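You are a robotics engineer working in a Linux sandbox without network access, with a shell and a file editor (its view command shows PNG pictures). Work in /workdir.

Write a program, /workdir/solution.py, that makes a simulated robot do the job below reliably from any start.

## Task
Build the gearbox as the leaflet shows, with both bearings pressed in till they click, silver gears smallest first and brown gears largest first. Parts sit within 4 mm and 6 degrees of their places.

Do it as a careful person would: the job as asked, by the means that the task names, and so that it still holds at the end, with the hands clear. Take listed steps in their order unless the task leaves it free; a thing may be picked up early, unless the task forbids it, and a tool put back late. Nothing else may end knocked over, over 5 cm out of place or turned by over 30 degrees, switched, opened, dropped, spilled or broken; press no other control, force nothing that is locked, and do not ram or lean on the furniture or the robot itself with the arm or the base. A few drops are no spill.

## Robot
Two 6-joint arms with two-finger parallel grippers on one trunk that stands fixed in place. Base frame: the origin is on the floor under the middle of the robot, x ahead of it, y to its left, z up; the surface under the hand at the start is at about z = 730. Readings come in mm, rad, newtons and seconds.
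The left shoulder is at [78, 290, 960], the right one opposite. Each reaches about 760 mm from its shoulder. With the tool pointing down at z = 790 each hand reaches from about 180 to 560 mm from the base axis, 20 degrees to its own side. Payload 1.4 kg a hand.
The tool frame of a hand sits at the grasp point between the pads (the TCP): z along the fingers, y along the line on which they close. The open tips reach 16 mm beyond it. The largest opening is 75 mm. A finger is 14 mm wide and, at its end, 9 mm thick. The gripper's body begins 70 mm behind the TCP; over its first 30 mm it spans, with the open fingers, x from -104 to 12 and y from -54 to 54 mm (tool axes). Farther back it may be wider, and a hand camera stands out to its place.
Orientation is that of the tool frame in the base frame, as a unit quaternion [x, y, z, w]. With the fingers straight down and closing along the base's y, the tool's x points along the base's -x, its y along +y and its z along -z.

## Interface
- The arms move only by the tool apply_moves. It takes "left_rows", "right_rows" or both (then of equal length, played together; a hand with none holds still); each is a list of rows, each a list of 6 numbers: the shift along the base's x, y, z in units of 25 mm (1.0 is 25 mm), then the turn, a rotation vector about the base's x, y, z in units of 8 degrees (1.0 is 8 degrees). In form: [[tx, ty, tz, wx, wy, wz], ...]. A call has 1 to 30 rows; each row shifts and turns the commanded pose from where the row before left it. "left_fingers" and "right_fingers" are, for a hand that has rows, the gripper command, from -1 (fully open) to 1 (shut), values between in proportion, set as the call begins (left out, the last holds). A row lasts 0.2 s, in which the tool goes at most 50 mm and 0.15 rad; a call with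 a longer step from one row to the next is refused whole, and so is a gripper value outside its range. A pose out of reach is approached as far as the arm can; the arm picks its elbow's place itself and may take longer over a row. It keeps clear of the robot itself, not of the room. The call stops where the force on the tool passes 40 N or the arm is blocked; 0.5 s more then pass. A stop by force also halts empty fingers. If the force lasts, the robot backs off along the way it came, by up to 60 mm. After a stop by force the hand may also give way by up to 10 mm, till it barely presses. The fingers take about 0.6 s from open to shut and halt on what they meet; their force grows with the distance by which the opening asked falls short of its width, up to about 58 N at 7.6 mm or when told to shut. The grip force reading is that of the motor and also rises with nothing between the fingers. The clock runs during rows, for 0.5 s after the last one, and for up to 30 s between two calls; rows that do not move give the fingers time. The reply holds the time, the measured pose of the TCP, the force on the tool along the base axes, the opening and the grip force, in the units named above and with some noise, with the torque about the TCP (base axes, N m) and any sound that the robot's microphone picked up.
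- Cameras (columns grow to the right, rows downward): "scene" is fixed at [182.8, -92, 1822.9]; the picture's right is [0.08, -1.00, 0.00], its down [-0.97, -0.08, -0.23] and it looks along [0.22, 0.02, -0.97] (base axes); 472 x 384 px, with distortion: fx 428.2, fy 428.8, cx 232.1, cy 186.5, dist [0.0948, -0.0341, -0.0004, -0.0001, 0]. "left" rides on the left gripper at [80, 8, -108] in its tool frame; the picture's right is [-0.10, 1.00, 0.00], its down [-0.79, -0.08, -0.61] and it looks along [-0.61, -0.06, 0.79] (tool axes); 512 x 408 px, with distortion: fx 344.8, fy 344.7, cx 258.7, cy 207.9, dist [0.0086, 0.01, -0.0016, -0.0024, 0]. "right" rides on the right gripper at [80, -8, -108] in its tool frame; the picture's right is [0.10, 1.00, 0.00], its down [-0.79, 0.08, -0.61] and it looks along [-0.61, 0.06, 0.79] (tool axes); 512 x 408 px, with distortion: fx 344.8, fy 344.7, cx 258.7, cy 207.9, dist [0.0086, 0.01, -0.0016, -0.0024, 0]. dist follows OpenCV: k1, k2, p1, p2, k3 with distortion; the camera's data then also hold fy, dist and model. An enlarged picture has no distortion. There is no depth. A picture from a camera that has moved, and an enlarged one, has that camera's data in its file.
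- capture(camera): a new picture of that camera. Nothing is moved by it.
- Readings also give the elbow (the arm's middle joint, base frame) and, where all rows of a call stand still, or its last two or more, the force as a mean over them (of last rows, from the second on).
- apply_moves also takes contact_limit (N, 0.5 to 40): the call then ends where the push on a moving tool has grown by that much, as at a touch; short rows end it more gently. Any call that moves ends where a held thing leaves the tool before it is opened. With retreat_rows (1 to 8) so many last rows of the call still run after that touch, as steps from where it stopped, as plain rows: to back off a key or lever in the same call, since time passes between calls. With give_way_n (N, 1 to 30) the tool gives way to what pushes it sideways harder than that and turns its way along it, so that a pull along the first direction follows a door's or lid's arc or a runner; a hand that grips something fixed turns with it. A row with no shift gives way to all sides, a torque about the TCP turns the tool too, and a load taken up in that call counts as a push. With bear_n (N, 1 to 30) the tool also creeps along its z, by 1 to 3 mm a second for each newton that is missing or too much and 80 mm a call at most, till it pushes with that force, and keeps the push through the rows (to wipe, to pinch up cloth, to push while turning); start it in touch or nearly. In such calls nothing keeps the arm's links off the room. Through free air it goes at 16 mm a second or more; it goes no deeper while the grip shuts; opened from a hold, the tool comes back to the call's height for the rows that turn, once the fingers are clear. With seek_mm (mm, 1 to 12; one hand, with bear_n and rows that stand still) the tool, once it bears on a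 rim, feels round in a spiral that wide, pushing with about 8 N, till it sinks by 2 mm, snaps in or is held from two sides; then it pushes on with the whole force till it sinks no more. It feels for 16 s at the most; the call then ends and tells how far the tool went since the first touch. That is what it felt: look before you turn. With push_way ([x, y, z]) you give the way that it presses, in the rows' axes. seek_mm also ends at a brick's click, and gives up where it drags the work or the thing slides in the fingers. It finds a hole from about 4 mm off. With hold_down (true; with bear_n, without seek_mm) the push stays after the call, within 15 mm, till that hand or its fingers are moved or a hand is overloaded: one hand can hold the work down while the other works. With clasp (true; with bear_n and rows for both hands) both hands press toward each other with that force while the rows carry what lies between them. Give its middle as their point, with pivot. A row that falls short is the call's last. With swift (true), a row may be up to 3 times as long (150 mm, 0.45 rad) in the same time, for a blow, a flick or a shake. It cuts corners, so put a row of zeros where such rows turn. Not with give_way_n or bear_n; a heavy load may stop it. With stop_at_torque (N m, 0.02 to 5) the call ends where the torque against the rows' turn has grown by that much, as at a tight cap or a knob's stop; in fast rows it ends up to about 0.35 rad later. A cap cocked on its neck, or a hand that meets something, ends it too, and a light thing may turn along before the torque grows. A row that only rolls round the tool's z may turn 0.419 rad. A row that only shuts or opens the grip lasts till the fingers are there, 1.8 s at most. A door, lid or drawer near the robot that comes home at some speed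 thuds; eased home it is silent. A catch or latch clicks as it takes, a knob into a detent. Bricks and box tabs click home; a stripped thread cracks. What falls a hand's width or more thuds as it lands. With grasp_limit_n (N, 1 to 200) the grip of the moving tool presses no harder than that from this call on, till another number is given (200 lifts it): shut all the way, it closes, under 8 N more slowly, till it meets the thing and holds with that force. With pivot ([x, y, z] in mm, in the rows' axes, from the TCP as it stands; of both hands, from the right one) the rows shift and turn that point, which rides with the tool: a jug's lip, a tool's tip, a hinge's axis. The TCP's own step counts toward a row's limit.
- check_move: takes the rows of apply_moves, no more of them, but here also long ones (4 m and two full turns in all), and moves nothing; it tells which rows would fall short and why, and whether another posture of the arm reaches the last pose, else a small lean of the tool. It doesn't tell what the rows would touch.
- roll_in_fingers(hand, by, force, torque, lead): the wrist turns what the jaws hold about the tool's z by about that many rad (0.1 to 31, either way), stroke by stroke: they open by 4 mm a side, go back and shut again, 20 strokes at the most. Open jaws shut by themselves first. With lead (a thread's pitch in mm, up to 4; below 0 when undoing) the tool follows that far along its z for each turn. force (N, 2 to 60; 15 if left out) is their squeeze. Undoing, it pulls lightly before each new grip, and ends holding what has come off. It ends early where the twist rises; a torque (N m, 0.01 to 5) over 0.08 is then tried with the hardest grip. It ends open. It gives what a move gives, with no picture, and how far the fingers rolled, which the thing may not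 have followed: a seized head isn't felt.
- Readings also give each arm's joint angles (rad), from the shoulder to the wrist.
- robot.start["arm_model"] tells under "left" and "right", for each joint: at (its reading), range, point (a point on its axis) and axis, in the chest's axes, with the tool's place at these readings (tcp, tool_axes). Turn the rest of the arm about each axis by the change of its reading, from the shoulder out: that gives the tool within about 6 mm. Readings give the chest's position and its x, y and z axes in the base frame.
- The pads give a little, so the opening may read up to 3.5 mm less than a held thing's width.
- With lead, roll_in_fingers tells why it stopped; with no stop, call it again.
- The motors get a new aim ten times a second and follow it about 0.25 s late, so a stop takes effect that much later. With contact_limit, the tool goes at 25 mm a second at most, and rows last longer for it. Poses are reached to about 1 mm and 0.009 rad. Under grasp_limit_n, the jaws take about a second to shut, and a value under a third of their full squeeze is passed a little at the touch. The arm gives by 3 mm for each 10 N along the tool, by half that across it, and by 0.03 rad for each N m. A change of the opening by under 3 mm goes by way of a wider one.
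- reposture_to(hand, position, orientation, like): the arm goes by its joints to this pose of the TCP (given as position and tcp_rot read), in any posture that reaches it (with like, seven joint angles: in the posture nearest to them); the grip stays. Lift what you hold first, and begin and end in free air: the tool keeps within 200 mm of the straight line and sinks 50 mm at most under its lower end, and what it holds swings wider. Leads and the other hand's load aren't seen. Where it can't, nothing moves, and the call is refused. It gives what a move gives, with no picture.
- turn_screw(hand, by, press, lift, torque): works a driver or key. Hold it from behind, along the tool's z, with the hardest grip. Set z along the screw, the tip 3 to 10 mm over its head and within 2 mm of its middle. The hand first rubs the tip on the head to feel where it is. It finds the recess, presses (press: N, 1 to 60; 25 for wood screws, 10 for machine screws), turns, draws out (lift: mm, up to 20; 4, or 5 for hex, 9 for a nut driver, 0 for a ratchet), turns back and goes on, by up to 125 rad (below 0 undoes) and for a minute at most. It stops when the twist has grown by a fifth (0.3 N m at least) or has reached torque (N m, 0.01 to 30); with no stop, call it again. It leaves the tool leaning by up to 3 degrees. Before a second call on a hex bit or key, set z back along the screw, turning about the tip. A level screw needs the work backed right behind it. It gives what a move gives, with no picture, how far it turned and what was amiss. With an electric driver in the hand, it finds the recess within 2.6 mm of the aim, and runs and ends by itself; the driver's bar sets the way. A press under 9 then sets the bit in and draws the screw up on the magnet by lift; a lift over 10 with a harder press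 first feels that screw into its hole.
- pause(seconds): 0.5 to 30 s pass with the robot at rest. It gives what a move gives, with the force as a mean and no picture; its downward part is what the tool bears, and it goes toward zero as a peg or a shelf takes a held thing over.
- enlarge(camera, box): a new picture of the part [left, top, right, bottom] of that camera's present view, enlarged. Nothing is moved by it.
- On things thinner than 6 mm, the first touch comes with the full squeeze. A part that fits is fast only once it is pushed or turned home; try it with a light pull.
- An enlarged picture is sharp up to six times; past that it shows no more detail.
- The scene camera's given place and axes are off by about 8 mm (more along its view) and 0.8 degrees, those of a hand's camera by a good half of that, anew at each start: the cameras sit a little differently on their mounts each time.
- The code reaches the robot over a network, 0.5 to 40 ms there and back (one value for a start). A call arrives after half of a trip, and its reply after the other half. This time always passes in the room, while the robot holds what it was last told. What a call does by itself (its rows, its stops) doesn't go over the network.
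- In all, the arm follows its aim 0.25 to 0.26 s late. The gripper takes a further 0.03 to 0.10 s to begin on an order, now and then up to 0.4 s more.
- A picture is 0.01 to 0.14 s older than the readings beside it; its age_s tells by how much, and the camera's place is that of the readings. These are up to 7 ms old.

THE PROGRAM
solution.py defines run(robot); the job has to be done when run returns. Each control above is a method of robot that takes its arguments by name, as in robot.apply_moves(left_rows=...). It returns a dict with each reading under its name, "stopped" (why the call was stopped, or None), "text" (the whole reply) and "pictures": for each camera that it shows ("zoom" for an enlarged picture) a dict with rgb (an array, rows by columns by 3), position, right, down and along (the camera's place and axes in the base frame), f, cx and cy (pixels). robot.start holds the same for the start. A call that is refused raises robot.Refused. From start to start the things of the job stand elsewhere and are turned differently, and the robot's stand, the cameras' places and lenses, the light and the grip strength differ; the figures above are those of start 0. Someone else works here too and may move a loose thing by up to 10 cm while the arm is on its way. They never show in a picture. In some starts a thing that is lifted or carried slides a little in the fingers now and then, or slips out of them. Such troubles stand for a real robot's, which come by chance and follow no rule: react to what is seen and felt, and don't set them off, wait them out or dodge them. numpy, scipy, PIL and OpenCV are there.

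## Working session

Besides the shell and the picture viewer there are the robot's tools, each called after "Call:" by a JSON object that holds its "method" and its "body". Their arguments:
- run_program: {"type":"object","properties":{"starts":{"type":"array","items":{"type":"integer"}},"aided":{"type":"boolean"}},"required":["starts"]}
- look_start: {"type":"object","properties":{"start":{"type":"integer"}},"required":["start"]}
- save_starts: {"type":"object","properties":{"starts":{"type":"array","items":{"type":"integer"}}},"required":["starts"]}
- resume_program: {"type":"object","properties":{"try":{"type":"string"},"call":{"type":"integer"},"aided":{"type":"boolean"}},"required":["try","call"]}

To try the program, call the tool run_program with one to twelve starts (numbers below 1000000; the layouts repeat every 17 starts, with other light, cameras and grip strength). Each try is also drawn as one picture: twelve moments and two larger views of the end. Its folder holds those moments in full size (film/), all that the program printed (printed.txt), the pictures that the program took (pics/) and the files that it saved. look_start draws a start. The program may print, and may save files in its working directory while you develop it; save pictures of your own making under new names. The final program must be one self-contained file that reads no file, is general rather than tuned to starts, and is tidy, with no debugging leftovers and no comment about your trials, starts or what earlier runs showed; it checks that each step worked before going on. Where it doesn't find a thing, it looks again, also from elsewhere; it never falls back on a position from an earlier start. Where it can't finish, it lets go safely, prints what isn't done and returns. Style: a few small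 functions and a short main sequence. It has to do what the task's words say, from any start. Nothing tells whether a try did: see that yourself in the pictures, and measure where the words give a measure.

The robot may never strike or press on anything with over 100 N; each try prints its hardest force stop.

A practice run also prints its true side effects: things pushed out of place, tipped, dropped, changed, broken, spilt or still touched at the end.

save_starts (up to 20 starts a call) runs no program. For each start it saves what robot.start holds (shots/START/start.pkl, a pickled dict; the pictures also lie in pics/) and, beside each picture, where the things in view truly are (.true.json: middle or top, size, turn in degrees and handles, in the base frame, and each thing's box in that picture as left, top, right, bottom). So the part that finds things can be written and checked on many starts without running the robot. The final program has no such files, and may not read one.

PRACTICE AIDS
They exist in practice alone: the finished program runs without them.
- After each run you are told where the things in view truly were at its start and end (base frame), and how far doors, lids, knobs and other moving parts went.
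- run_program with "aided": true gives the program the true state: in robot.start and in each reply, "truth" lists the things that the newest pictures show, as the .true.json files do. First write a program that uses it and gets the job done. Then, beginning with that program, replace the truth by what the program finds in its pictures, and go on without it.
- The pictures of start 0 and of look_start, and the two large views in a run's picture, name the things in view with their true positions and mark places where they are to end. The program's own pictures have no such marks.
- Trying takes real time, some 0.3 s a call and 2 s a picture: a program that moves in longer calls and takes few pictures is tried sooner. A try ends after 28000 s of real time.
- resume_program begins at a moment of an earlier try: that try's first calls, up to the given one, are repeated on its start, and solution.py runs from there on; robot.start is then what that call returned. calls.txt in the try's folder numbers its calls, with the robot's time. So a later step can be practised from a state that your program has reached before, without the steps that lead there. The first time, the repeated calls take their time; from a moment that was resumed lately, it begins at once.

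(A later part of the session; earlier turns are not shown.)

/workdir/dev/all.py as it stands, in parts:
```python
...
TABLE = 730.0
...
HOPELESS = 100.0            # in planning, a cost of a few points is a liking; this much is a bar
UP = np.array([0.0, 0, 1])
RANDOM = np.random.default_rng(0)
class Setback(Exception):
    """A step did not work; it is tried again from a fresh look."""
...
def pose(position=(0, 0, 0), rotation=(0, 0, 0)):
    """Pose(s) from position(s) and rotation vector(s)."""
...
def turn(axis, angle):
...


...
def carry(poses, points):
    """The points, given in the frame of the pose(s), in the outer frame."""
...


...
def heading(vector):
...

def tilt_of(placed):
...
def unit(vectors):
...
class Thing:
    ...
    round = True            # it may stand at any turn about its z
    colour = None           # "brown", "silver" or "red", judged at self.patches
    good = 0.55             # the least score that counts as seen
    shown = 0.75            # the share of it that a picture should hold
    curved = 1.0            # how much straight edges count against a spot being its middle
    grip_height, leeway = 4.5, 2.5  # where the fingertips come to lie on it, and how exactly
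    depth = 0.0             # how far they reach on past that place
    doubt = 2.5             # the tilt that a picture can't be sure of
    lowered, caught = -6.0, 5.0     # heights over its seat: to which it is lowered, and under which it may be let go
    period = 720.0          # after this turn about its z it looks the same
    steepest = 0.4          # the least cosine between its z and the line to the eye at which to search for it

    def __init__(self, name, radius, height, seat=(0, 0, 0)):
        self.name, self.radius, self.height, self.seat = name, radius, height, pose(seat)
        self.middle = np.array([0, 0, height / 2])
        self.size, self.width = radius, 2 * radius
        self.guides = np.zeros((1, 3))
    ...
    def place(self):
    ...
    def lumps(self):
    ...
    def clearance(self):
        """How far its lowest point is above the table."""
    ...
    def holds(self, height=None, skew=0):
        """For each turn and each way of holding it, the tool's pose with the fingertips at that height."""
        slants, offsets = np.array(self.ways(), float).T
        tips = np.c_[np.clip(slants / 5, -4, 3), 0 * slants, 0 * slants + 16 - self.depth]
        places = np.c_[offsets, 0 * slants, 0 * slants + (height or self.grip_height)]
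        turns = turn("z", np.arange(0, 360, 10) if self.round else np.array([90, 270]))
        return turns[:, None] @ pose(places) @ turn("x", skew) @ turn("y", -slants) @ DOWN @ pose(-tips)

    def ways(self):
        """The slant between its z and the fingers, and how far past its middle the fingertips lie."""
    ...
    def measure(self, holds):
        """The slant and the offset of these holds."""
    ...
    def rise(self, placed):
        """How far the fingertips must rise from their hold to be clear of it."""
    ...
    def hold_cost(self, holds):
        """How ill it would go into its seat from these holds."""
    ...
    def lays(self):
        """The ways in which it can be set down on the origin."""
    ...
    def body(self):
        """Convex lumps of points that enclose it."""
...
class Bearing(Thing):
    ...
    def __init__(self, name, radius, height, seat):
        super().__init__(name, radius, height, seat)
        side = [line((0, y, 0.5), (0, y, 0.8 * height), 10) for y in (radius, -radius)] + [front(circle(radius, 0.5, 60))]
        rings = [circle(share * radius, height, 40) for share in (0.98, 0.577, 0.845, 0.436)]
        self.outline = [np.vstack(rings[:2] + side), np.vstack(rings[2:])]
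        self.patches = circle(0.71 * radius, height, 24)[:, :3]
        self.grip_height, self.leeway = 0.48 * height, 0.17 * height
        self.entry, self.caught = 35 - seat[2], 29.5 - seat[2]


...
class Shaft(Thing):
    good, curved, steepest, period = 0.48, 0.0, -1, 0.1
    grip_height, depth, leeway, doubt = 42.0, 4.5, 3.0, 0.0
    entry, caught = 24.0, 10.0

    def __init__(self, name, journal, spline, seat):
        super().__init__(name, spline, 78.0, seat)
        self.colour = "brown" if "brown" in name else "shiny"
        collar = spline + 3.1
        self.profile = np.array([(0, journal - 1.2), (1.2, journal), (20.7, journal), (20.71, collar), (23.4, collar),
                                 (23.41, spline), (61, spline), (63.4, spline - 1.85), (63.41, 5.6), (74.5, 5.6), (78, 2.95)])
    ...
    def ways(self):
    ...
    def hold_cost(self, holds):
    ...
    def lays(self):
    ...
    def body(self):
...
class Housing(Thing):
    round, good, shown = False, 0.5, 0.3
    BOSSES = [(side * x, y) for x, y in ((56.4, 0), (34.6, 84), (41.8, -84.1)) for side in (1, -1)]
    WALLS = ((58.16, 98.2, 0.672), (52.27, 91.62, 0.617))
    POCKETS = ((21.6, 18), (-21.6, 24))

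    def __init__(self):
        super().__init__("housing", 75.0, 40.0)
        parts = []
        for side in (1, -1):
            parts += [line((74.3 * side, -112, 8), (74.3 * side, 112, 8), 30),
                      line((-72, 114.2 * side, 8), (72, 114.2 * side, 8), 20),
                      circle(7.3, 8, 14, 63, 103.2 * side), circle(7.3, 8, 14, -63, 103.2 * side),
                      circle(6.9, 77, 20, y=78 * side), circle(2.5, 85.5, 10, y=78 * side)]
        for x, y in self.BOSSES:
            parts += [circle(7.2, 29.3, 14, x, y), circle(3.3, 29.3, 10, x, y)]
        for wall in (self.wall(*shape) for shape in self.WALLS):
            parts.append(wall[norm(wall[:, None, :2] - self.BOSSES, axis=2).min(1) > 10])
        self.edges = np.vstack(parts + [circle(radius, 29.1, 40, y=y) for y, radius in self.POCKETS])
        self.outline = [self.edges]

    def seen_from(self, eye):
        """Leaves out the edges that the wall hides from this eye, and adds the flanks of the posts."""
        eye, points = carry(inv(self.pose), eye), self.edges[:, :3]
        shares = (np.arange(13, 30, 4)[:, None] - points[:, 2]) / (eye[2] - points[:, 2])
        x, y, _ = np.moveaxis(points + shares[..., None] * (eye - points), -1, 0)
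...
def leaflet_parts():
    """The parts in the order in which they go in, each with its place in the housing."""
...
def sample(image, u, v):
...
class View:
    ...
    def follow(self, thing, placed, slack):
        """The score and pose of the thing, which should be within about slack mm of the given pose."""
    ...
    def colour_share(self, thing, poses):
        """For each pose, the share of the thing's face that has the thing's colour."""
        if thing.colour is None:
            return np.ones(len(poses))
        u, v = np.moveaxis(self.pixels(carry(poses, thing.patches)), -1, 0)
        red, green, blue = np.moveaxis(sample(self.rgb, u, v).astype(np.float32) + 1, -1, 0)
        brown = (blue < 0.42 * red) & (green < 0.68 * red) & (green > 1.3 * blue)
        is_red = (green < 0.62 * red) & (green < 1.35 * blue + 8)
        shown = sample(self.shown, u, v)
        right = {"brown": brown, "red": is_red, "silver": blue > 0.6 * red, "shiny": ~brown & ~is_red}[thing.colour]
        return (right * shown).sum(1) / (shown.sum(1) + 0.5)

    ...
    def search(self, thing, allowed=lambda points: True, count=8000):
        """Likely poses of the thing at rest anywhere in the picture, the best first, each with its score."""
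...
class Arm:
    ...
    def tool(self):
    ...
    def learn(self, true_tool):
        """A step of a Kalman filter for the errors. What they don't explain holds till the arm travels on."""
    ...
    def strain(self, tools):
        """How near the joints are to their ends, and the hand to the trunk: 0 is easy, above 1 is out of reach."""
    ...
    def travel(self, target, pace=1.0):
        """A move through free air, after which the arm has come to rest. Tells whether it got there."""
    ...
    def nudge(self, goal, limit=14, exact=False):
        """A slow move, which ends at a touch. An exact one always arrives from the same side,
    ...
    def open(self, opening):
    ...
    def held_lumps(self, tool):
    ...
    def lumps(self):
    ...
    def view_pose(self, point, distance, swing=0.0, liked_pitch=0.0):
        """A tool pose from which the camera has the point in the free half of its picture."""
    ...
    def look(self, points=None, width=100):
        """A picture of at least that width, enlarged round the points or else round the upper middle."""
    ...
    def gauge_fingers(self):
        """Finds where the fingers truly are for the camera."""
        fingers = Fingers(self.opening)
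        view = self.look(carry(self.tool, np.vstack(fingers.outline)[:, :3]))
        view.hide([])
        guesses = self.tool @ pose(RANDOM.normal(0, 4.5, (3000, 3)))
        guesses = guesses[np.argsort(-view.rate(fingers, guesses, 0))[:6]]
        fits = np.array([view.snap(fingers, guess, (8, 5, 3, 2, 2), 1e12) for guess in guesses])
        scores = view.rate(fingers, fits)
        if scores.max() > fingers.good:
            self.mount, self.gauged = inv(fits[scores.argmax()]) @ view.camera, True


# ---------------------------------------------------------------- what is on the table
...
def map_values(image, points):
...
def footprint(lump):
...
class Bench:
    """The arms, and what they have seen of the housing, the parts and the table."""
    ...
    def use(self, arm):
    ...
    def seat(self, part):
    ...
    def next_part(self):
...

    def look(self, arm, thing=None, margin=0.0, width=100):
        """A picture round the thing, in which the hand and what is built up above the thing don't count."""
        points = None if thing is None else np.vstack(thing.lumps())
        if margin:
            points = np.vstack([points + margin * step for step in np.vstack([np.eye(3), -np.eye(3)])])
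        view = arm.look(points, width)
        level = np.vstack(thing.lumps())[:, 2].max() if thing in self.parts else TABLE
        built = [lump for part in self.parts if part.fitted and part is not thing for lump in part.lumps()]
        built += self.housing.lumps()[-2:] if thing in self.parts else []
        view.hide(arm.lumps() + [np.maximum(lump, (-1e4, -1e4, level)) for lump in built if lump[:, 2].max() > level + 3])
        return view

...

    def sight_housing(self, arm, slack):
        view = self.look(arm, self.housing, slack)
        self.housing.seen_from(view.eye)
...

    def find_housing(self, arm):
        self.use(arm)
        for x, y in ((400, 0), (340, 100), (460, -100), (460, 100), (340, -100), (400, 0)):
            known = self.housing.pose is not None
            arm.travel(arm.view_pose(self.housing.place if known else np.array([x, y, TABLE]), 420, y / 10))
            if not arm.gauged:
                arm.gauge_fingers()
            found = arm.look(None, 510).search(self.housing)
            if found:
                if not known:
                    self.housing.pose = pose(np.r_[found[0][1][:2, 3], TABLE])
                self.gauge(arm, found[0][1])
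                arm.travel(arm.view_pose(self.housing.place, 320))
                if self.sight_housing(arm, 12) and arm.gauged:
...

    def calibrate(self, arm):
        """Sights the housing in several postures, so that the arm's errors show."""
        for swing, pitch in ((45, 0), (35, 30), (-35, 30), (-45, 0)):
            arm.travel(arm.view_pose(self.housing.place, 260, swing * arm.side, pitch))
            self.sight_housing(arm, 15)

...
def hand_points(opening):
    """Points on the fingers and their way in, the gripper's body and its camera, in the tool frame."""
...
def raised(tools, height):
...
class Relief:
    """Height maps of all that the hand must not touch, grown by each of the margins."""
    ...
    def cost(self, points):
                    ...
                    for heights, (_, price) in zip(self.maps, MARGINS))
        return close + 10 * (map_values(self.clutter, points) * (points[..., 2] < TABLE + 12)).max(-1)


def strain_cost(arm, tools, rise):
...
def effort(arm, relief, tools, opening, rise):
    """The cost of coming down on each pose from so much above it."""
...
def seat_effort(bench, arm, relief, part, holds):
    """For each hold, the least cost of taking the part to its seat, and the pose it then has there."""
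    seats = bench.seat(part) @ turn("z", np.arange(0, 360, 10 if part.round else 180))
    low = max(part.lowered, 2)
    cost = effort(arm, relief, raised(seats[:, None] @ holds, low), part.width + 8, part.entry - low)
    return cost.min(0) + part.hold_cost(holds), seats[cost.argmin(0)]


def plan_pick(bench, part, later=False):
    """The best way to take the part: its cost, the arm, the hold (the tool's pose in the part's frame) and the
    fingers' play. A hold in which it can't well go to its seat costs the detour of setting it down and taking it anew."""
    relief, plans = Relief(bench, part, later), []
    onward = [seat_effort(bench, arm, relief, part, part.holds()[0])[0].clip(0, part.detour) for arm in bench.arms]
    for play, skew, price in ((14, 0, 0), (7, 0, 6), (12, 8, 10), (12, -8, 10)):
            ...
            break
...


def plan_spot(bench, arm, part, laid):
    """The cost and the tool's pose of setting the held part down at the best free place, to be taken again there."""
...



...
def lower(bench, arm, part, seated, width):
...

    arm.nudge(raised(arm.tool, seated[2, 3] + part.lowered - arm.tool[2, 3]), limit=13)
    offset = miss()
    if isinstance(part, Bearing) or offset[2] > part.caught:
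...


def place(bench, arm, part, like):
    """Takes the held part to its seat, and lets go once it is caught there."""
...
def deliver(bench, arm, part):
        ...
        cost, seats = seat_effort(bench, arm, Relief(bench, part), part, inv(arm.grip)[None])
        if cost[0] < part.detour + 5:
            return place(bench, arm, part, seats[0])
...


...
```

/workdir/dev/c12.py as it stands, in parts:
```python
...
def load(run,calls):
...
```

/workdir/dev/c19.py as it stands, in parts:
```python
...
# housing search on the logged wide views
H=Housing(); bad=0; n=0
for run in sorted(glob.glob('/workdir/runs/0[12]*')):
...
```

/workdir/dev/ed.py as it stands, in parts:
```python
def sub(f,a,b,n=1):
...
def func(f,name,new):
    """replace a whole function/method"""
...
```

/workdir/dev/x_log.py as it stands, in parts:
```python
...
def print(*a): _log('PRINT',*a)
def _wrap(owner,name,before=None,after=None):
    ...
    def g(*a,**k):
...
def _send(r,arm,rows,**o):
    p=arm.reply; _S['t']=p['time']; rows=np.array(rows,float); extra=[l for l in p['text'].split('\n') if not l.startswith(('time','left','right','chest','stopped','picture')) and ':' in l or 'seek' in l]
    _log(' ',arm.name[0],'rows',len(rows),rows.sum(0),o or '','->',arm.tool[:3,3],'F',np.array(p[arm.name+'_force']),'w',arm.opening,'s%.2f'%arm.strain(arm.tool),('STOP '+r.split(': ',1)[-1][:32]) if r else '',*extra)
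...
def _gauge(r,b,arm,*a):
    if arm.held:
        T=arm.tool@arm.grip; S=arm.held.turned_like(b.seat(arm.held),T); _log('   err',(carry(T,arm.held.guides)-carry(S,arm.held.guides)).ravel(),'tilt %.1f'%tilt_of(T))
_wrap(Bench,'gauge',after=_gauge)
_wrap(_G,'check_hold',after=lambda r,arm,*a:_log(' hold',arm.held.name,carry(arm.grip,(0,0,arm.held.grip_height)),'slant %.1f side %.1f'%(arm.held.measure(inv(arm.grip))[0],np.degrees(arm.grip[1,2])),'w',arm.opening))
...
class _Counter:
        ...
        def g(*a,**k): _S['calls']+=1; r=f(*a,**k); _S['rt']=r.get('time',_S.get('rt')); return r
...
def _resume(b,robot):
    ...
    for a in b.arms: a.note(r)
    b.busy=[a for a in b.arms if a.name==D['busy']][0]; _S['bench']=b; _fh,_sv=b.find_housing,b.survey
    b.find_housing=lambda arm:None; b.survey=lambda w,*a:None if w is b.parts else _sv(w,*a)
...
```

View /workdir/dev/t1.png

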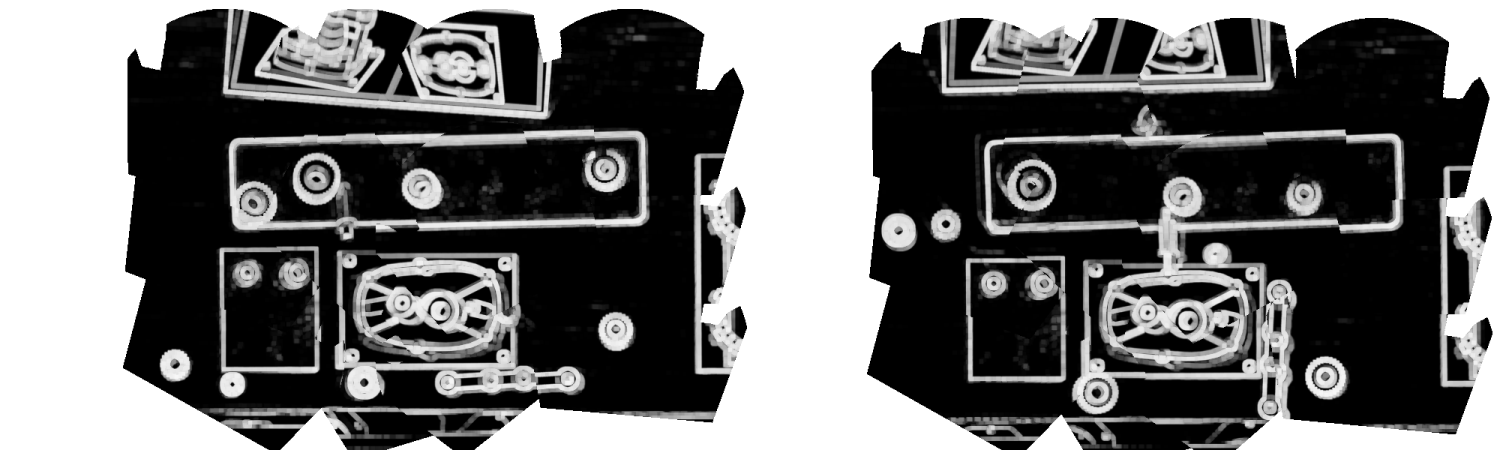

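View /workdir/dev/t.png

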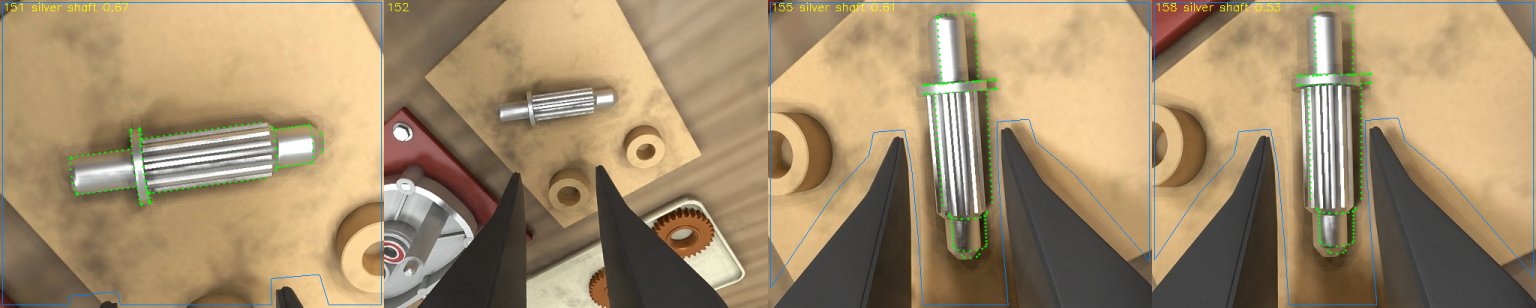

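```bash
cd /workdir/dev; cat > /tmp/e.py <<'E'
import sys; sys.path.insert(0,'/workdir/dev')
from ed import *
sub('b','''    round, good, shown = False, 0.5, 0.3
''','''    round, colour, good, shown = False, "red", 0.5, 0.3
''')
sub('b','''        self.outline = [self.edges]

    def seen_from(self, eye):
        """Leaves out the edges that the wall hides from this eye, and adds the flanks of the posts."""
        eye, points = carry(inv(self.pose), eye), self.edges[:, :3]
''','''        self.patches = np.array([(x * i, y * j, 8) for x, y in ((66, 60), (63, 75), (61, 88), (48, 104), (32, 106))
                                 for i in (1, -1) for j in (1, -1)], float)

    def seen_from(self, eye):
        """Leaves out the edges that the wall hides from this point of its frame, and adds the flanks of the posts."""
        points = self.edges[:, :3]
''')
func('e','sight_housing','''
    def sight_housing(self, arm, slack, expected=None):
        """Looks at the housing and corrects the arm's readings by it. Tells whether it was seen."""
        housing = self.housing
        expected = housing.pose if expected is None else expected
        view = self.look(arm, housing, slack, placed=expected)
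        housing.seen_from(carry(inv(expected), view.eye))
        score, seen = view.follow(housing, expected, slack)
        if score > housing.good:
            housing.pose = pose(np.r_[seen[:2, 3], TABLE]) if housing.pose is None else housing.pose
            arm.learn(housing.pose @ inv(seen) @ arm.tool)
        return score > housing.good
''')
func('e','gauge','')
func('e','find_housing','''
    def find_housing(self, arm):
        """Searches for the housing from one place after another, and checks a find from close up."""
        self.use(arm)
        for x, y in ((400, 0), (340, 100), (460, -100), (460, 100), (340, -100), (400, 0)):
            point = np.array([x, y, TABLE]) if self.housing.pose is None else self.housing.place
            arm.travel(arm.view_pose(point, 420, y / 10))
            if arm.gauged or arm.gauge_fingers():
                self.housing.seen_from(1e4 * UP)
                if any(self.sight_housing(arm, 6, seen) for _, seen in arm.look(None, 510).search(self.housing)):
                    return self.calibrate(arm)
        raise Setback(f"the {arm.name} hand's camera did not find the housing and its own fingers")
''')
sub('e','''        for swing, pitch in ((45, 0), (35, 30), (-35, 30), (-45, 0)):
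            arm.travel(arm.view_pose(self.housing.place, 260, swing * arm.side, pitch))
''','''        for distance, swing, pitch in ((320, 0, 0), (260, 45, 0), (260, 35, 30), (260, -35, 30), (260, -45, 0)):
            arm.travel(arm.view_pose(self.housing.place, distance, swing * arm.side, pitch))
''')
sub('e','''    def look(self, arm, thing=None, margin=0.0, width=100):
        """A picture round the thing, in which the hand and what is built up above the thing don't count."""
        points = None if thing is None else np.vstack(thing.lumps())
''','''    def look(self, arm, thing=None, margin=0.0, width=100, placed=None):
        """A picture round the thing, in which the hand and what is built up above the thing don't count."""
        points = None if thing is None else carry(thing.pose if placed is None else placed, np.vstack(thing.body()))
''')
sub('e','level = np.vstack(thing.lumps())[:, 2].max() if','level = np.vstack(thing.lumps())[:, 2].max() if')
sub('d','''        """Finds where the fingers truly are for the camera."""''','''        """Finds where the fingers truly are for the camera. Tells whether they were seen."""''')
sub('d','''view.camera, True
''','''view.camera, True
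        return self.gauged
''')
# shafts
sub('b','grip_height, depth, leeway, doubt = 42.0,','grip_height, depth, leeway, doubt = 47.0,')
sub('b','np.clip(slants / 5, -4, 3), 0 * slants','np.clip(slants / 5, -4, 3) * (not self.depth), 0 * slants')
sub('f','''        return close + 10 * (map_values(self.clutter, points) * (points[..., 2] < TABLE + 12)).max(-1)''',
'''        low = np.clip((TABLE + 30 - points[..., 2]) / 20, 0, 1)
        return close + 10 * (map_values(self.clutter, points) * low).max(-1)''')
sub('f','''def plan_pick(''','''def onward_cost(bench, arm, relief, part, detour):
    """For each way of holding the part, the cost of taking it to its seat, or of setting it down to take it anew."""
    holds = part.holds()[0]
    return np.minimum(seat_effort(bench, arm, relief, part, holds)[0], detour + 0.3 * part.hold_cost(holds))


def plan_pick(''')
sub('f','''[seat_effort(bench, arm, relief, part, part.holds()[0])[0].clip(0, part.detour) for''','[onward_cost(bench, arm, relief, part, part.detour) for')
sub('f','''    """The best way to take the part: its cost, the arm, the hold (the tool's pose in the part's frame) and the
    fingers' play. A hold in which it can't well go to its seat costs the detour of setting it down and taking it anew."""''',
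'''    """The best way to take the part: its cost, the arm, the tool's pose in the part's frame and the fingers' play."""''')
func('f','plan_spot','''
def plan_retake(bench, part, places):
    """For each of these poses of the part, the least cost of taking it there and onward, and the tool's pose."""
    relief, holds, costs, tools = Relief(bench, part, True), part.holds(), [], []
    under_table = carry(places[0] @ holds, hand_points(part.width + 14)[::3])[..., 2].min(-1) < TABLE
    holds, under_table = (values[::3 if part.round else 1] for values in (holds, under_table))
    for arm in bench.arms:
        onward = onward_cost(bench, arm, relief, part, 30) + HOPELESS * under_table
        for best in np.argsort(onward, axis=None)[:8]:
            tools.append(places @ holds.reshape(-1, 4, 4)[best])
            costs.append(onward.flat[best] + strain_cost(arm, tools[-1], 30))
    return np.min(costs, 0).clip(0, 70), np.array(tools)[np.argmin(costs, 0), np.arange(len(places))]


def plan_spot(bench, arm, part, laid):
    """The cost and the tool's pose of setting the held part down at the best free place, to be taken again there."""
    relief = Relief(bench, part)
    free = ((bench.clutter < 0.3) & (relief.maps[0] <= TABLE)).astype(np.uint8)
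    _, fields, sizes, _ = cv2.connectedComponentsWithStats(free)     # a small field is the top of something
    room = cv2.distanceTransform(free * (sizes[:, -1] > 20000)[fields], cv2.DIST_L2, 5)
    spots = bench.housing.pose[:3, 3] + [(x, y, 0) for x in range(-80, 240, 16) for y in range(-320, 340, 16)]
    spots = spots[np.argsort(-map_values(room, spots))[:300]]
    places = (pose(spots)[:, None] @ turn("z", np.arange(0, 360, 20)) @ laid).reshape(-1, 4, 4)
    cost, again = plan_retake(bench, part, places)
    cost += np.maximum(28 - map_values(room, carry(places, np.vstack(part.body())[::3])).min(1), 0) ** 2 / 25
    grips = turn("z", np.arange(0, 360, 5)) @ inv(arm.grip)
    tools = raised(places @ (grips[(laid @ grips)[:, 2, 2].argmin()] if part.round else grips[0]), 3)
    best = np.argsort(cost + strain_cost(arm, tools, 30) + 3 * RANDOM.random(len(cost)))[:500]
    cost = cost[best] + effort(arm, relief, tools[best], part.width + 14, 30)
    cost += Relief(bench, part, True).cost(carry(again[best], hand_points(part.width + 14))).clip(0, 30)
    return cost.min(), raised(tools[best[cost.argmin()]], -3)
''')
sub('g','if cost[0] < part.detour + 5:','if cost[0] < part.detour + 8:')
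sub('/workdir/dev/x_log.py',"_wrap(Bench,'gauge',after=_gauge)","_wrap(Bench,'sight_housing',after=_gauge)")
sub('/workdir/dev/x_log.py',"    if arm.held:\n        T=arm.tool@arm.grip","    if arm.held and r:\n        T=arm.tool@arm.grip")
sub('/workdir/dev/x_log.py',"and ':' in l or 'seek' in l]","and ':' in l and 'head pan' not in l or 'seek' in l]")
E
python3 /tmp/e.py; sed -i 's/^H=Housing();/H=Housing(); H.seen_from(1e4*UP);/' c19.py; python3 c19.py 24
```

```text
024_start0 2  |  | 
024_start0 9  |  | 
024_start10 2 0.68[ 312 -121] 0.67[ 312 -121] | 0.69[ 312 -121] 0.68[ 312 -121] | 0.69[ 312 -121] 0.69[ 312 -121]
024_start10 9 0.72[322 -95] 0.72[322 -95] | 0.73[322 -95] 0.70[322 -95] | 0.72[322 -95] 0.70[322 -95]
024_start13 2 0.72[420 -56] 0.68[420 -56] | 0.71[420 -56] 0.69[420 -56] | 0.69[420 -56] 0.68[420 -56]
024_start13 9 0.71[422 -41] 0.70[422 -41] | 0.71[422 -41] 0.68[422 -41] | 0.70[422 -41] 0.69[422 -41]
024_start5 2 0.74[338 -77] | 0.76[338 -77] 0.74[338 -77] | 0.72[338 -77]
024_start5 9 0.68[323 -52] 0.68[323 -52] | 0.69[323 -52] 0.67[323 -52] | 0.70[323 -52]
025_start0 2  |  | 
025_start0 9 0.84[378 -17] 0.83[378 -17] | 0.84[378 -17] 0.81[378 -17] | 0.81[378 -17] 0.46[375  -9]
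025_start13 2 0.72[421 -55] 0.70[421 -55] | 0.70[421 -55] 0.67[421 -55] | 0.72[421 -55] 0.69[421 -55]
025_start13 9 0.83[420 -54] 0.79[420 -54] | 0.83[420 -54] 0.82[420 -54] | 0.83[420 -54] 0.81[420 -54]
028_start19 2  | 0.44[ 383 -739] 0.43[ 391 -708] | 0.45[ 302 -443] 0.44[ 389 -707]
028_start22 2 0.75[338 -71] | 0.74[338 -71] | 0.73[338 -71] 0.72[338 -71]
028_start22 9 0.70[325 -49] 0.68[325 -49] | 0.72[325 -49] 0.69[325 -49] | 0.69[325 -49]
028_start31 2 0.70[326 -66] 0.68[326 -66] | 0.70[326 -66] | 0.71[326 -66] 0.70[326 -66]
028_start31 9 0.70[326 -26] | 0.72[326 -26] | 0.71[326 -26]
028_start33 2 0.71[ 341 -117] 0.70[ 341 -117] | 0.72[ 341 -117] 0.71[ 341 -117] | 0.74[ 341 -117] 0.69[ 341 -117]
028_start33 9 0.70[ 323 -113] 0.69[ 323 -113] | 0.71[ 323 -113] 0.67[ 323 -113] | 0.70[ 323 -113] 0.68[ 323 -113]
```

```bash
cd /workdir/dev; cat > /tmp/e.py <<'E'
import sys; sys.path.insert(0,'/workdir/dev')
from ed import *
sub('b','''    round, colour, good, shown = False, "red", 0.5, 0.3
''','''    round, good, shown = False, 0.5, 0.3
''')
sub('b','''        self.patches = np.array([(x * i, y * j, 8) for x, y in ((66, 60), (63, 75), (61, 88), (48, 104), (32, 106))
                                 for i in (1, -1) for j in (1, -1)], float)
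''','')
E
python3 /tmp/e.py
cat > c20.py <<'E'
from lib import *
import os
P={p.name:p for p in leaflet_parts()}
for run in sorted(sum([glob.glob('/workdir/runs/'+a+'*') for a in sys.argv[1:]],[])):
    D={}
    for f in glob.glob(run+'/v/*.fit'):
        name,T,T0,sc,*_=pickle.load(open(f,'rb'))
        if name not in P or sc<P[name].good+.05: continue
        e=pickle.load(open(f[:-3]+'pkl','rb')); rgb=cv2.imdecode(e['jpg'],1); loc=carry(inv(e['camera'])@T,P[name].patches); uv=loc[:,:2]/loc[:,2:]*e['f']+(e['cx'],e['cy'])
        if abs(unit(e['camera'][:3,3]-T[:3,3])@T[:3,2])<.5 and 'shaft' not in name: continue
        c=np.median(sample(rgb,uv[None,:,0],uv[None,:,1])[0].astype(float)+1,0)
        D.setdefault((P[name].colour,e['h'][0]),[]).append((c[1]/c[0],c[2]/c[0],c[1]/c[2]))
    print(os.path.basename(run),' '.join('%s/%s:'%k+','.join('%.2f-%.2f'%tuple(q) for q in np.quantile(v,(.05,.95),axis=0).T) for k,v in sorted(D.items()) if k[0]!='shiny'))
E
python3 c20.py 024 028 013
```

```text
013_start10 
013_start11 
013_start12 
013_start14 
013_start2 
013_start5 
013_start6 
013_start7 
013_start8 
024_start0 brown/l:0.51-0.62,0.17-0.31,2.03-3.07 brown/r:0.61-0.65,0.27-0.35,1.81-2.27 red/l:0.28-0.34,0.22-0.29,1.17-1.31 silver/l:0.99-0.99,0.96-0.96,1.03-1.03 silver/r:0.97-1.00,0.88-0.95,1.05-1.11
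024_start10 brown/l:0.57-0.59,0.25-0.29,2.01-2.24 brown/r:0.51-0.60,0.15-0.30,2.04-3.31 red/l:0.26-0.35,0.20-0.28,1.19-1.34 red/r:0.24-0.31,0.17-0.25,1.21-1.46 silver/l:0.93-0.98,0.84-0.92,1.06-1.13 silver/r:0.94-0.99,0.83-0.94,1.06-1.14
024_start13 brown/l:0.54-0.60,0.22-0.33,1.82-2.54 brown/r:0.58-0.62,0.27-0.31,1.95-2.14 red/l:0.25-0.37,0.21-0.32,1.14-1.31 silver/l:0.94-1.00,0.83-0.98,1.02-1.12 silver/r:0.95-0.99,0.84-0.91,1.08-1.13
024_start5 brown/l:0.56-0.60,0.22-0.28,2.11-2.50 brown/r:0.51-0.51,0.20-0.20,2.58-2.58 red/l:0.31-0.34,0.24-0.27,1.24-1.28 red/r:0.29-0.36,0.23-0.29,1.22-1.29 silver/l:0.97-0.97,0.93-0.93,1.05-1.05 silver/r:0.98-1.00,0.88-0.92,1.09-1.11
028_start19 
028_start22 brown/l:0.61-0.65,0.31-0.39,1.68-1.96 brown/r:0.53-0.53,0.21-0.21,2.50-2.50 red/l:0.34-0.35,0.31-0.33,1.08-1.11 red/r:0.29-0.36,0.25-0.34,1.07-1.16 silver/l:1.00-1.00,0.99-0.99,1.01-1.01 silver/r:0.99-1.00,0.96-0.99,1.01-1.03
028_start31 brown/l:0.51-0.61,0.15-0.31,1.97-3.50 red/l:0.25-0.31,0.18-0.25,1.22-1.37 red/r:0.27-0.32,0.20-0.26,1.23-1.35 silver/l:0.95-0.95,0.84-0.84,1.13-1.13 silver/r:0.95-0.98,0.86-0.91,1.08-1.11
028_start33 
```

```bash
cd /workdir/dev; cat > /tmp/e.py <<'E'
import sys; sys.path.insert(0,'/workdir/dev')
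from ed import *
sub('c','''        brown = (blue < 0.42 * red) & (green < 0.68 * red) & (green > 1.3 * blue)
        is_red = (green < 0.62 * red) & (green < 1.35 * blue + 8)
''','''        yellowish = green - blue > 0.25 * (red - blue)
        brown = (blue < 0.45 * red) & (green < 0.7 * red) & yellowish
        is_red = (green < 0.62 * red) & ~yellowish
''')
E
python3 /tmp/e.py
cat > c21.py <<'E'
from lib import *
# dry run of the regrasp sequence from a logged state
class R:
    def __init__(s,l): s.start=pickle.load(open(f'/workdir/shots/{l}/start.pkl','rb'))
def state(run,calls):
    f=glob.glob(f'/workdir/runs/{run}/st/{calls}_*.pkl')[0]; D=pickle.load(open(f,'rb')); b=Bench(R(0))
    b.housing.pose=D['housing']; b.clutter=cv2.imdecode(D['clutter'],0).astype(np.float32)/255
    for p,d in zip(b.parts,D['parts']): p.__dict__.update(d)
    for a,d in zip(b.arms,D['arms']): a.__dict__.update(d); a.held=None
    return b
if __name__=='__main__':
  for arg in sys.argv[1:]:
    run,calls=arg.split(':'); b=state(run,calls); p=b.next_part(); print(run,p.name)
    for k in range(5):
        t=time.time(); c,arm,hold,play=plan_pick(b,p); T=p.pose@hold; t=time.time()-t
        on=seat_effort(b,arm,Relief(b,p),p,hold[None])[0][0]
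        print('  at',p.place.round(),'tilt %.0f cost %.0f'%(tilt_of(p.pose),c),arm.name,'slant %.0f pitch %.0f head %.0f strain %.2f onward %.0f (%.1fs)'%(p.measure(hold)[0],180-tilt_of(T),heading(-T[:3,0]),arm.strain(T),on,t))
        if on<p.detour+8: break
        p.detour=min(2*p.detour,60); arm.held,arm.grip=p,inv(hold); t=time.time()
        plans=[plan_spot(b,arm,p,l) for l in p.lays()]; c,g=min(plans,key=lambda x:x[0]); print('   spot',[round(x[0]) for x in plans],'strain %.2f (%.1fs)'%(arm.strain(g),time.time()-t))
        cv2.fillConvexPoly(b.clutter, footprint(np.vstack(arm.held_lumps(g))), 0); p.pose=g@arm.grip; arm.held=None
E
ls ../runs/028_start22/st | sort -n | head -20 | xargs; python3 c21.py 028_start31:269 028_start22:375 028_start22:405 028_start22:457
```

```text
95_135.7.pkl 113_176.9.pkl 156_273.7.pkl 175_298.9.pkl 205_355.1.pkl 226_403.1.pkl 237_438.6.pkl 254_470.2.pkl 263_491.2.pkl 280_519.7.pkl 289_542.3.pkl 312_575.4.pkl 333_618.6.pkl 346_635.6.pkl 375_693.6.pkl 396_732.8.pkl 405_756.5.pkl 422_784.7.pkl 431_807.2.pkl 448_833.3.pkl
028_start31 silver shaft
  at [430. -59. 745.] tilt 85 cost 54 right slant 100 pitch 18 head -3 strain 0.00 onward 1243 (1.3s)
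   spot [117, 20] strain 0.00 (3.2s)
  at [ 294. -370.  738.] tilt 94 cost 13 right slant 60 pitch 34 head 40 strain 0.00 onward 8 (0.9s)
028_start22 silver shaft
  at [462.  43. 745.] tilt 101 cost 73 left slant 110 pitch 12 head 6 strain 0.00 onward 1333 (0.6s)
   spot [119, 14] strain 0.00 (3.1s)
  at [386. 265. 738.] tilt 94 cost 22 left slant 65 pitch 29 head 2 strain 0.00 onward 12 (0.7s)
028_start22 silver shaft
  at [368. 247. 739.] tilt 94 cost 25 left slant 65 pitch 29 head 2 strain 0.00 onward 12 (0.8s)
028_start22 silver shaft
  at [319. 139. 748.] tilt 94 cost 19 left slant 55 pitch 39 head 57 strain 0.18 onward 8 (0.8s)
```

```bash
cd /workdir/dev; grep -E "plan|hold|==|PRINT" ../runs/028_start22/log.txt | awk '$1>280 && $1<640' | cut -c1-150;  grep -E "plan|hold|==|PRINT" ../runs/028_start31/log.txt | awk '$1>120 && $1<440' | cut -c1-150
```

```text
 297.9 == inspect small bearing calls 173
 297.9 == pick large bearing calls 175
 297.9  plan large bearing cost 58.8 right slant 40 off 2 pitch 40 head 154 play 14 at [239.   15.3 734.7]
 302.8  plan large bearing cost 43.5 right slant 40 off 2 pitch 40 head 155 play 14 at [239.2  17.2 735.2]
 344.6 PRINT Trying again: the fingers did not get down round the large bearing.
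 352.6 == pick large bearing calls 205
 352.6  plan large bearing cost 43.9 right slant -30 off 3 pitch 21 head 38 play 12 at [224.8  21.2 737.8]
 361.5  plan large bearing cost 53.7 right slant 35 off 2 pitch 35 head 160 play 14 at [239.1  16.9 735.6]
 400.6 == deliver right large bearing calls 226
 400.6  hold large bearing [ 2.4  0.4 16.8] slant 35.2 side -0.0 w 38.8
 400.6 == set_down right calls 227
 437.6 == pick large bearing calls 237
 437.6  plan large bearing cost 1.1 right slant 0 off 0 pitch 1 head 35 play 14 at [ 385.2 -340.8  735.8]
 443.4  plan large bearing cost 1.6 right slant 0 off 0 pitch 0 head -68 play 14 at [ 383.3 -342.3  734.5]
 469.2 == deliver right large bearing calls 254
 469.2  hold large bearing [ 0.6  0.5 15.3] slant 0.0 side 0.0 w 38.7
 469.2 == set_down right calls 255
 490.2 == pick large bearing calls 263
 490.2  plan large bearing cost 0.6 right slant 0 off 0 pitch 0 head -15 play 14 at [ 368.3 -263.4  733.9]
 494.3  plan large bearing cost 1.6 right slant 0 off 0 pitch 0 head 12 play 14 at [ 367.1 -261.8  733.1]
 518.7 == deliver right large bearing calls 280
 518.7  hold large bearing [ 0.3  0.7 14.2] slant 0.0 side 0.0 w 38.7
 518.7 == set_down right calls 281
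 541.3 == pick large bearing calls 289
 541.3  plan large bearing cost 1.0 right slant 0 off 0 pitch 1 head 5 play 14 at [ 512.6 -214.5  737.8]
 544.5  plan large bearing cost 3.2 right slant 0 off 0 pitch 0 head 55 play 14 at [ 512.9 -216.6  739.1]
 574.4 == deliver right large bearing calls 312
 574.4  hold large bearing [ 1.4  0.6 17.5] slant 0.4 side 0.0 w 38.9
 574.4 == place right large bearing calls 313
 585.5  hold large bearing [ 1.4  0.6 17.5] slant 0.4 side 0.0 w 38.9
 617.6 == make_fast large bearing calls 333
 617.6 == inspect large bearing calls 333
 617.6 == press right large bearing calls 335
 634.5 == inspect large bearing calls 344
 634.5 == pick silver shaft calls 346
 634.5  plan silver shaft cost 19.0 left slant 120 off 1 pitch 19 head 1 play 14 at [460.8  45.5 746.2]
 141.9  plan medium brown gear cost 122.0 right slant -10 off 2 pitch 10 head -47 play 14 at [226.   37.2 735.6]
 141.9  plan medium brown gear cost 117.3 left slant -5 off 1 pitch 5 head 53 play 14 at [226.   37.2 735.6]
 141.9  plan small brown gear cost 11.5 right slant 5 off 1 pitch 5 head -9 play 14 at [491.2 -73.  739.9]
 141.9  plan large silver gear cost 14.2 right slant -5 off 1 pitch 5 head 48 play 14 at [ 255.  -265.1  737. ]
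 141.9  plan bridge cost 121.3 left slant 10 off 2 pitch 10 head -2 play 14 at [ 283.9 -198.6  734.2]
 141.9  plan bridge cost 119.8 left slant 10 off 2 pitch 10 head -2 play 14 at [ 283.9 -198.6  734.2]
 141.9 == pick small bearing calls 97
 141.9  plan small bearing cost 12.1 right slant 0 off 0 pitch 17 head -22 play 14 at [ 413.9 -116.9  736.3]
 150.3  plan small bearing cost 5.4 right slant 0 off 0 pitch 17 head -1 play 14 at [ 413.3 -118.8  738.9]
 178.7 PRINT Trying again: the fingers did not get down round the small bearing.
 185.9 == pick small bearing calls 125
 185.9  plan small bearing cost 6.7 right slant 10 off 2 pitch 10 head -31 play 14 at [ 409.7 -116.8  740.3]
 192.2  plan small bearing cost 12.5 right slant 5 off 1 pitch 14 head -41 play 14 at [ 413.1 -118.9  737.5]
 225.1 == deliver right small bearing calls 149
 225.1  hold small bearing [ 0.4  0.2 18. ] slant 3.5 side -0.0 w 26.2
 225.1 == place right small bearing calls 150
 238.2  hold small bearing [ 2.3  0.1 15. ] slant 3.5 side -0.0 w 26.2
 267.8 == make_fast small bearing calls 170
 267.8 == inspect small bearing calls 170
 267.8 == press right small bearing calls 172
 283.9 == inspect small bearing calls 181
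 283.9 == pick large bearing calls 183
 283.9  plan large bearing cost 12.8 left slant 0 off 0 pitch 0 head -41 play 14 at [440.1 300.6 734.7]
 294.7  plan large bearing cost 9.5 left slant 0 off 0 pitch 0 head -25 play 14 at [441.7 298.4 732.9]
 321.0 == deliver left large bearing calls 201
 321.0  hold large bearing [ 0.4 -0.  14.8] slant -0.2 side 0.0 w 38.8
 321.0 == set_down left calls 202
 342.7 == pick large bearing calls 210
 342.7  plan large bearing cost 1.1 left slant 0 off 0 pitch 0 head 5 play 14 at [340.9 270.5 732.5]
 345.5  plan large bearing cost 3.3 left slant 0 off 0 pitch 0 head -52 play 14 at [338.8 269.5 733.8]
 370.3 == deliver left large bearing calls 227
 370.3  hold large bearing [ 0.5 -0.1 17.2] slant -0.0 side 0.0 w 38.7
 370.3 == place left large bearing calls 228
 383.4  hold large bearing [ 1.   0.  16.5] slant -0.0 side 0.0 w 38.7
 420.8 == make_fast large bearing calls 252
 420.8 == inspect large bearing calls 252
 420.8 == press left large bearing calls 254
```

```bash
cd /workdir/dev; cat > /tmp/e.py <<'E'
import sys; sys.path.insert(0,'/workdir/dev')
from ed import *
sub('b','lowered, caught = -6.0, 5.0     # heights over its seat: to which it is lowered, and under which it may be let go',
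 'lowered, caught = 2.0, 5.0      # heights over its seat: down to which the hand must be free; under which it may let go')
sub('b','''        self.entry, self.caught = 35 - seat[2], 29.5 - seat[2]
''','''        self.entry, self.lowered, self.caught = 35 - seat[2], 27.5 - seat[2], 29.5 - seat[2]
''')
sub('f','''    low = max(part.lowered, 2)
    cost = effort(arm, relief, raised(seats[:, None] @ holds, low), part.width + 8, part.entry - low)
''','''    tools = raised(seats[:, None] @ holds, part.lowered)
    cost = effort(arm, relief, tools, part.width + 8, part.entry - part.lowered)
''')
sub('g','''    arm.nudge(raised(arm.tool, seated[2, 3] + part.lowered - arm.tool[2, 3]), limit=13)
''','''    height = part.lowered if isinstance(part, Gear) else -6
    arm.nudge(raised(arm.tool, seated[2, 3] + height - arm.tool[2, 3]), limit=13)
''')
E
python3 /tmp/e.py
cat > c18.py <<'E'
from c21 import *
run,calls=sys.argv[1].split(':'); b=state(run,calls); p=[q for q in b.parts if q.name==sys.argv[2]][0]; skew=float(sys.argv[3]) if len(sys.argv)>3 else 0
print(p.place,tilt_of(p.pose),heading(p.pose[:3,0]),p.clearance(),b.housing.pose[:3,3],[a.errors[[0,1,2,6]] for a in b.arms])
p.pose=raised(p.pose,max(-p.clearance(),0)); rel=Relief(b,p); holds=p.holds(skew=skew); tools=p.pose@holds
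rc=rel.cost(carry(tools,hand_points(p.width+7)))
print([w[0] for w in p.ways()])
for i in range(len(tools)):
    st=np.min([np.maximum(a.strain(tools[i]),a.strain(raised(tools[i],p.rise(p.pose)))) for a in b.arms],0)
    if st.min()<1.3: print('%4.0f'%heading(-tools[i,6,:3,0]),' '.join('%3.1f%s'%(min(s,9),'#' if r>100 else '+' if r>20 else ' ') for s,r in zip(st,rc[i])))
E
python3 c18.py 028_start31:97 "medium brown gear"; python3 c18.py 028_start31:97 "bridge"; grep -n "see.*bridge" ../runs/028_start31/log.txt | head -3
```

```text
[226.02  37.24 735.65] 0.0 103.43635731515928 -0.8519937483990816 [325.76 -65.76 730.  ] [array([ 2.27, -5.31, -1.24,  0.68]), array([10.05, -2.73, -2.02,  0.98])]
[-30, -25, -20, -15, -10, -5, 0, 5, 10, 15, 20, 25, 30, 35, 40, 45, 50, 50]
 123 3.6# 3.5# 3.4# 3.4# 3.3# 3.2# 3.1# 3.0# 2.8# 2.7# 2.5# 2.3# 2.1# 1.9# 1.7# 1.5# 1.3# 1.1#
 133 4.1+ 3.9+ 3.8# 3.6# 3.4# 3.3+ 3.1+ 3.0+ 3.0  2.8  2.6  2.4+ 2.2+ 1.9+ 1.6# 1.4# 1.1# 0.9#
 143 4.4  4.3  4.0  3.7  3.6  3.5  3.3  3.1  2.9  2.7  2.6  2.4  2.1  1.8  1.5  1.2# 0.9# 0.7#
 153 4.6  4.4  4.0  3.8  3.7  3.5  3.4  3.2  2.9  2.7  2.4  2.3# 2.0  1.7  1.3  1.0# 0.9# 1.0#
 163 4.6  4.4  4.0  3.8  3.7  3.5  3.3  3.1  2.8  2.6  2.3  2.2# 1.8+ 1.5  1.1  1.2# 1.3# 1.4#
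 173 4.5  4.3  4.0  3.7  3.5  3.3  3.1  2.9  2.6  2.4  2.0  1.9# 1.6+ 1.3  1.4  1.6# 1.7# 1.8#
-157 4.6  4.4  4.0+ 3.8+ 3.7+ 3.5  3.4  3.1  2.9  2.6  2.3  2.0  1.7  1.3  1.3# 1.4# 1.6# 1.7#
-147 4.5# 4.3# 4.0# 3.8# 3.7# 3.5# 3.3# 3.2+ 2.9+ 2.7+ 2.4+ 2.1+ 1.8# 1.5# 1.2# 1.0# 1.2# 1.3#
-137 4.2# 4.1# 4.0# 3.6# 3.5# 3.4# 3.2# 3.1# 2.9# 2.7# 2.4# 2.2# 1.9# 1.6# 1.3# 1.0# 0.8# 0.8#
-127 3.8# 3.7# 3.6# 3.5# 3.3# 3.1# 3.0# 2.9# 2.7# 2.5# 2.3# 2.1# 1.9# 1.7# 1.4# 1.2# 1.0# 0.8#
-117 3.3# 3.2# 3.1# 3.0# 2.9# 2.8# 2.6# 2.5# 2.4# 2.3# 2.1# 2.0# 1.8# 1.6# 1.5# 1.3# 1.1# 1.0#
-107 2.6# 2.6# 2.5# 2.4# 2.4# 2.3# 2.2# 2.1# 2.1# 2.0# 1.9# 1.8# 1.7# 1.6# 1.4# 1.3# 1.2# 1.1#
 -97 1.9# 1.8# 1.8# 1.8# 1.8# 1.7# 1.7# 1.7# 1.6# 1.6# 1.5# 1.5# 1.5# 1.4# 1.4# 1.3# 1.3# 1.2#
 -87 1.2# 1.2# 1.2# 1.2# 1.3# 1.3# 1.3# 1.3# 1.3# 1.3# 1.3# 1.3# 1.4# 1.4# 1.4# 1.4# 1.4# 1.4#
 -77 1.1# 1.1# 1.1# 1.2# 1.2# 1.3# 1.3# 1.4# 1.4# 1.5# 1.6# 1.6# 1.7# 1.8# 1.8# 1.9# 1.9# 2.0#
 -67 0.9# 0.9# 1.0# 1.0# 1.1# 1.2# 1.3# 1.4# 1.5# 1.6# 1.7# 1.9# 2.0# 2.1# 2.2# 2.3# 2.5# 2.6 
 -57 0.6# 0.7# 0.8# 0.8# 1.0# 1.1# 1.2# 1.4# 1.5# 1.7# 1.8# 2.0# 2.2# 2.3# 2.4# 2.7# 3.0+ 3.1 
 -47 0.3# 0.4# 0.5# 0.6# 0.8# 1.0# 1.3# 1.5# 1.8# 2.0# 2.3# 2.5# 2.7+ 2.8+ 3.0  3.1  3.2  3.4 
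 -37 0.0# 0.1# 0.4# 0.7# 1.0# 1.3# 1.6# 1.8+ 2.1  2.3  2.7  3.0  3.2  3.4  3.6  3.7  3.8  4.1 
 -27 0.0# 0.2# 0.5# 0.9# 1.2# 1.5# 1.8# 2.1  2.4  2.6  2.9  3.1  3.4  3.8  4.1  4.2  4.4  4.6 
 -17 0.0# 0.2# 0.6# 1.0# 1.3# 1.7# 2.0# 2.3  2.6  2.8  3.1  3.3  3.6  3.9  4.3  4.6  4.7  5.0 
  -7 0.0# 0.2# 0.7# 1.0# 1.4# 1.8# 2.1# 2.4  2.7  3.0  3.3  3.5  3.7  3.9  4.3  4.7  4.9  5.2 
   3 0.0# 0.2# 0.7# 1.1# 1.4# 1.8# 2.1# 2.4  2.7  3.0  3.3  3.5  3.7  3.9  4.3  4.7  5.0  5.2 
  13 0.0# 0.2# 0.6# 1.0# 1.4# 1.7# 2.1# 2.4  2.7  2.9  3.2  3.4  3.6  3.9  4.3  4.7  4.8  5.1 
  23 0.0# 0.2# 0.6# 0.9# 1.3# 1.6# 1.9# 2.2# 2.5+ 2.7+ 3.0+ 3.2+ 3.4  3.8  4.3  4.4  4.5  4.8 
  33 0.0# 0.1# 0.5# 0.8# 1.1# 1.4# 1.7# 2.0# 2.2# 2.4# 2.7# 3.0# 3.4# 3.7+ 3.8+ 4.0+ 4.1+ 4.3 
  43 0.2# 0.3# 0.4# 0.6# 0.9# 1.2# 1.4# 1.7# 2.0# 2.2# 2.5# 2.7# 2.9# 3.1# 3.3# 3.4# 3.5# 3.7 
  53 0.5# 0.6# 0.7# 0.7# 0.9# 1.0# 1.1# 1.3# 1.5# 1.7# 2.0# 2.2# 2.3# 2.5# 2.6# 2.8# 3.1# 3.1#
  63 0.8# 0.8# 0.9# 0.9# 1.0# 1.1# 1.2# 1.4# 1.5# 1.7# 1.8# 1.9# 2.1# 2.2# 2.3# 2.5# 2.8# 2.9#
  73 1.0# 1.0# 1.1# 1.1# 1.2# 1.3# 1.3# 1.4# 1.5# 1.6# 1.8# 1.9# 2.0# 2.1# 2.2# 2.3# 2.5# 2.5#
[ 283.87 -198.56  734.22] 2.8155449072678267 -92.74137526723987 -2.479984027145292 [325.76 -65.76 730.  ] [array([ 2.27, -5.31, -1.24,  0.68]), array([10.05, -2.73, -2.02,  0.98])]
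[-30, -30, -30, -25, -25, -25, -20, -20, -20, -15, -15, -15, -10, -10, -10, -5, -5, -5, 0, 0, 0, 5, 5, 5, 10, 10, 10, 15, 15, 15, 20, 20, 20, 25, 25, 25, 30, 30, 30, 35, 35, 35, 40, 40, 40, 45, 45, 45]
  -4 0.0# 0.0# 0.0# 0.0# 0.0# 0.4# 0.0# 0.0# 0.8# 0.0# 0.0# 1.2# 0.0# 0.0# 1.3# 0.2# 0.0# 1.6# 0.6# 0.0# 1.9# 1.0# 0.0# 2.3+ 1.0# 0.0# 2.6  1.4# 0.0# 2.8  1.7# 0.4# 3.1  2.1# 0.7# 3.3  2.3# 0.7# 3.6  2.6# 0.9# 3.9  2.8# 1.1# 4.3  3.0# 1.3# 4.6 
 178 3.5# 4.4  1.8# 3.1# 4.1  1.4# 2.6# 3.8  1.0# 2.1# 3.6  1.0# 1.7# 3.2  1.1# 1.5# 3.1  1.1# 1.2# 2.8  1.2# 1.1# 2.6  1.2# 1.1# 2.4  1.5# 1.2# 2.1  1.7# 1.4# 1.8  2.0# 1.7# 1.5  2.4# 2.0# 1.7  2.6# 2.3# 2.0  2.7# 2.6# 2.3+ 2.8# 2.7# 2.6# 2.8#
48: 120.5   see#34 bridge 0.92 c0.9 [ 283.9 -198.6  734.2] d [ 0.1  0.  -0.1] tilt 2.8
```

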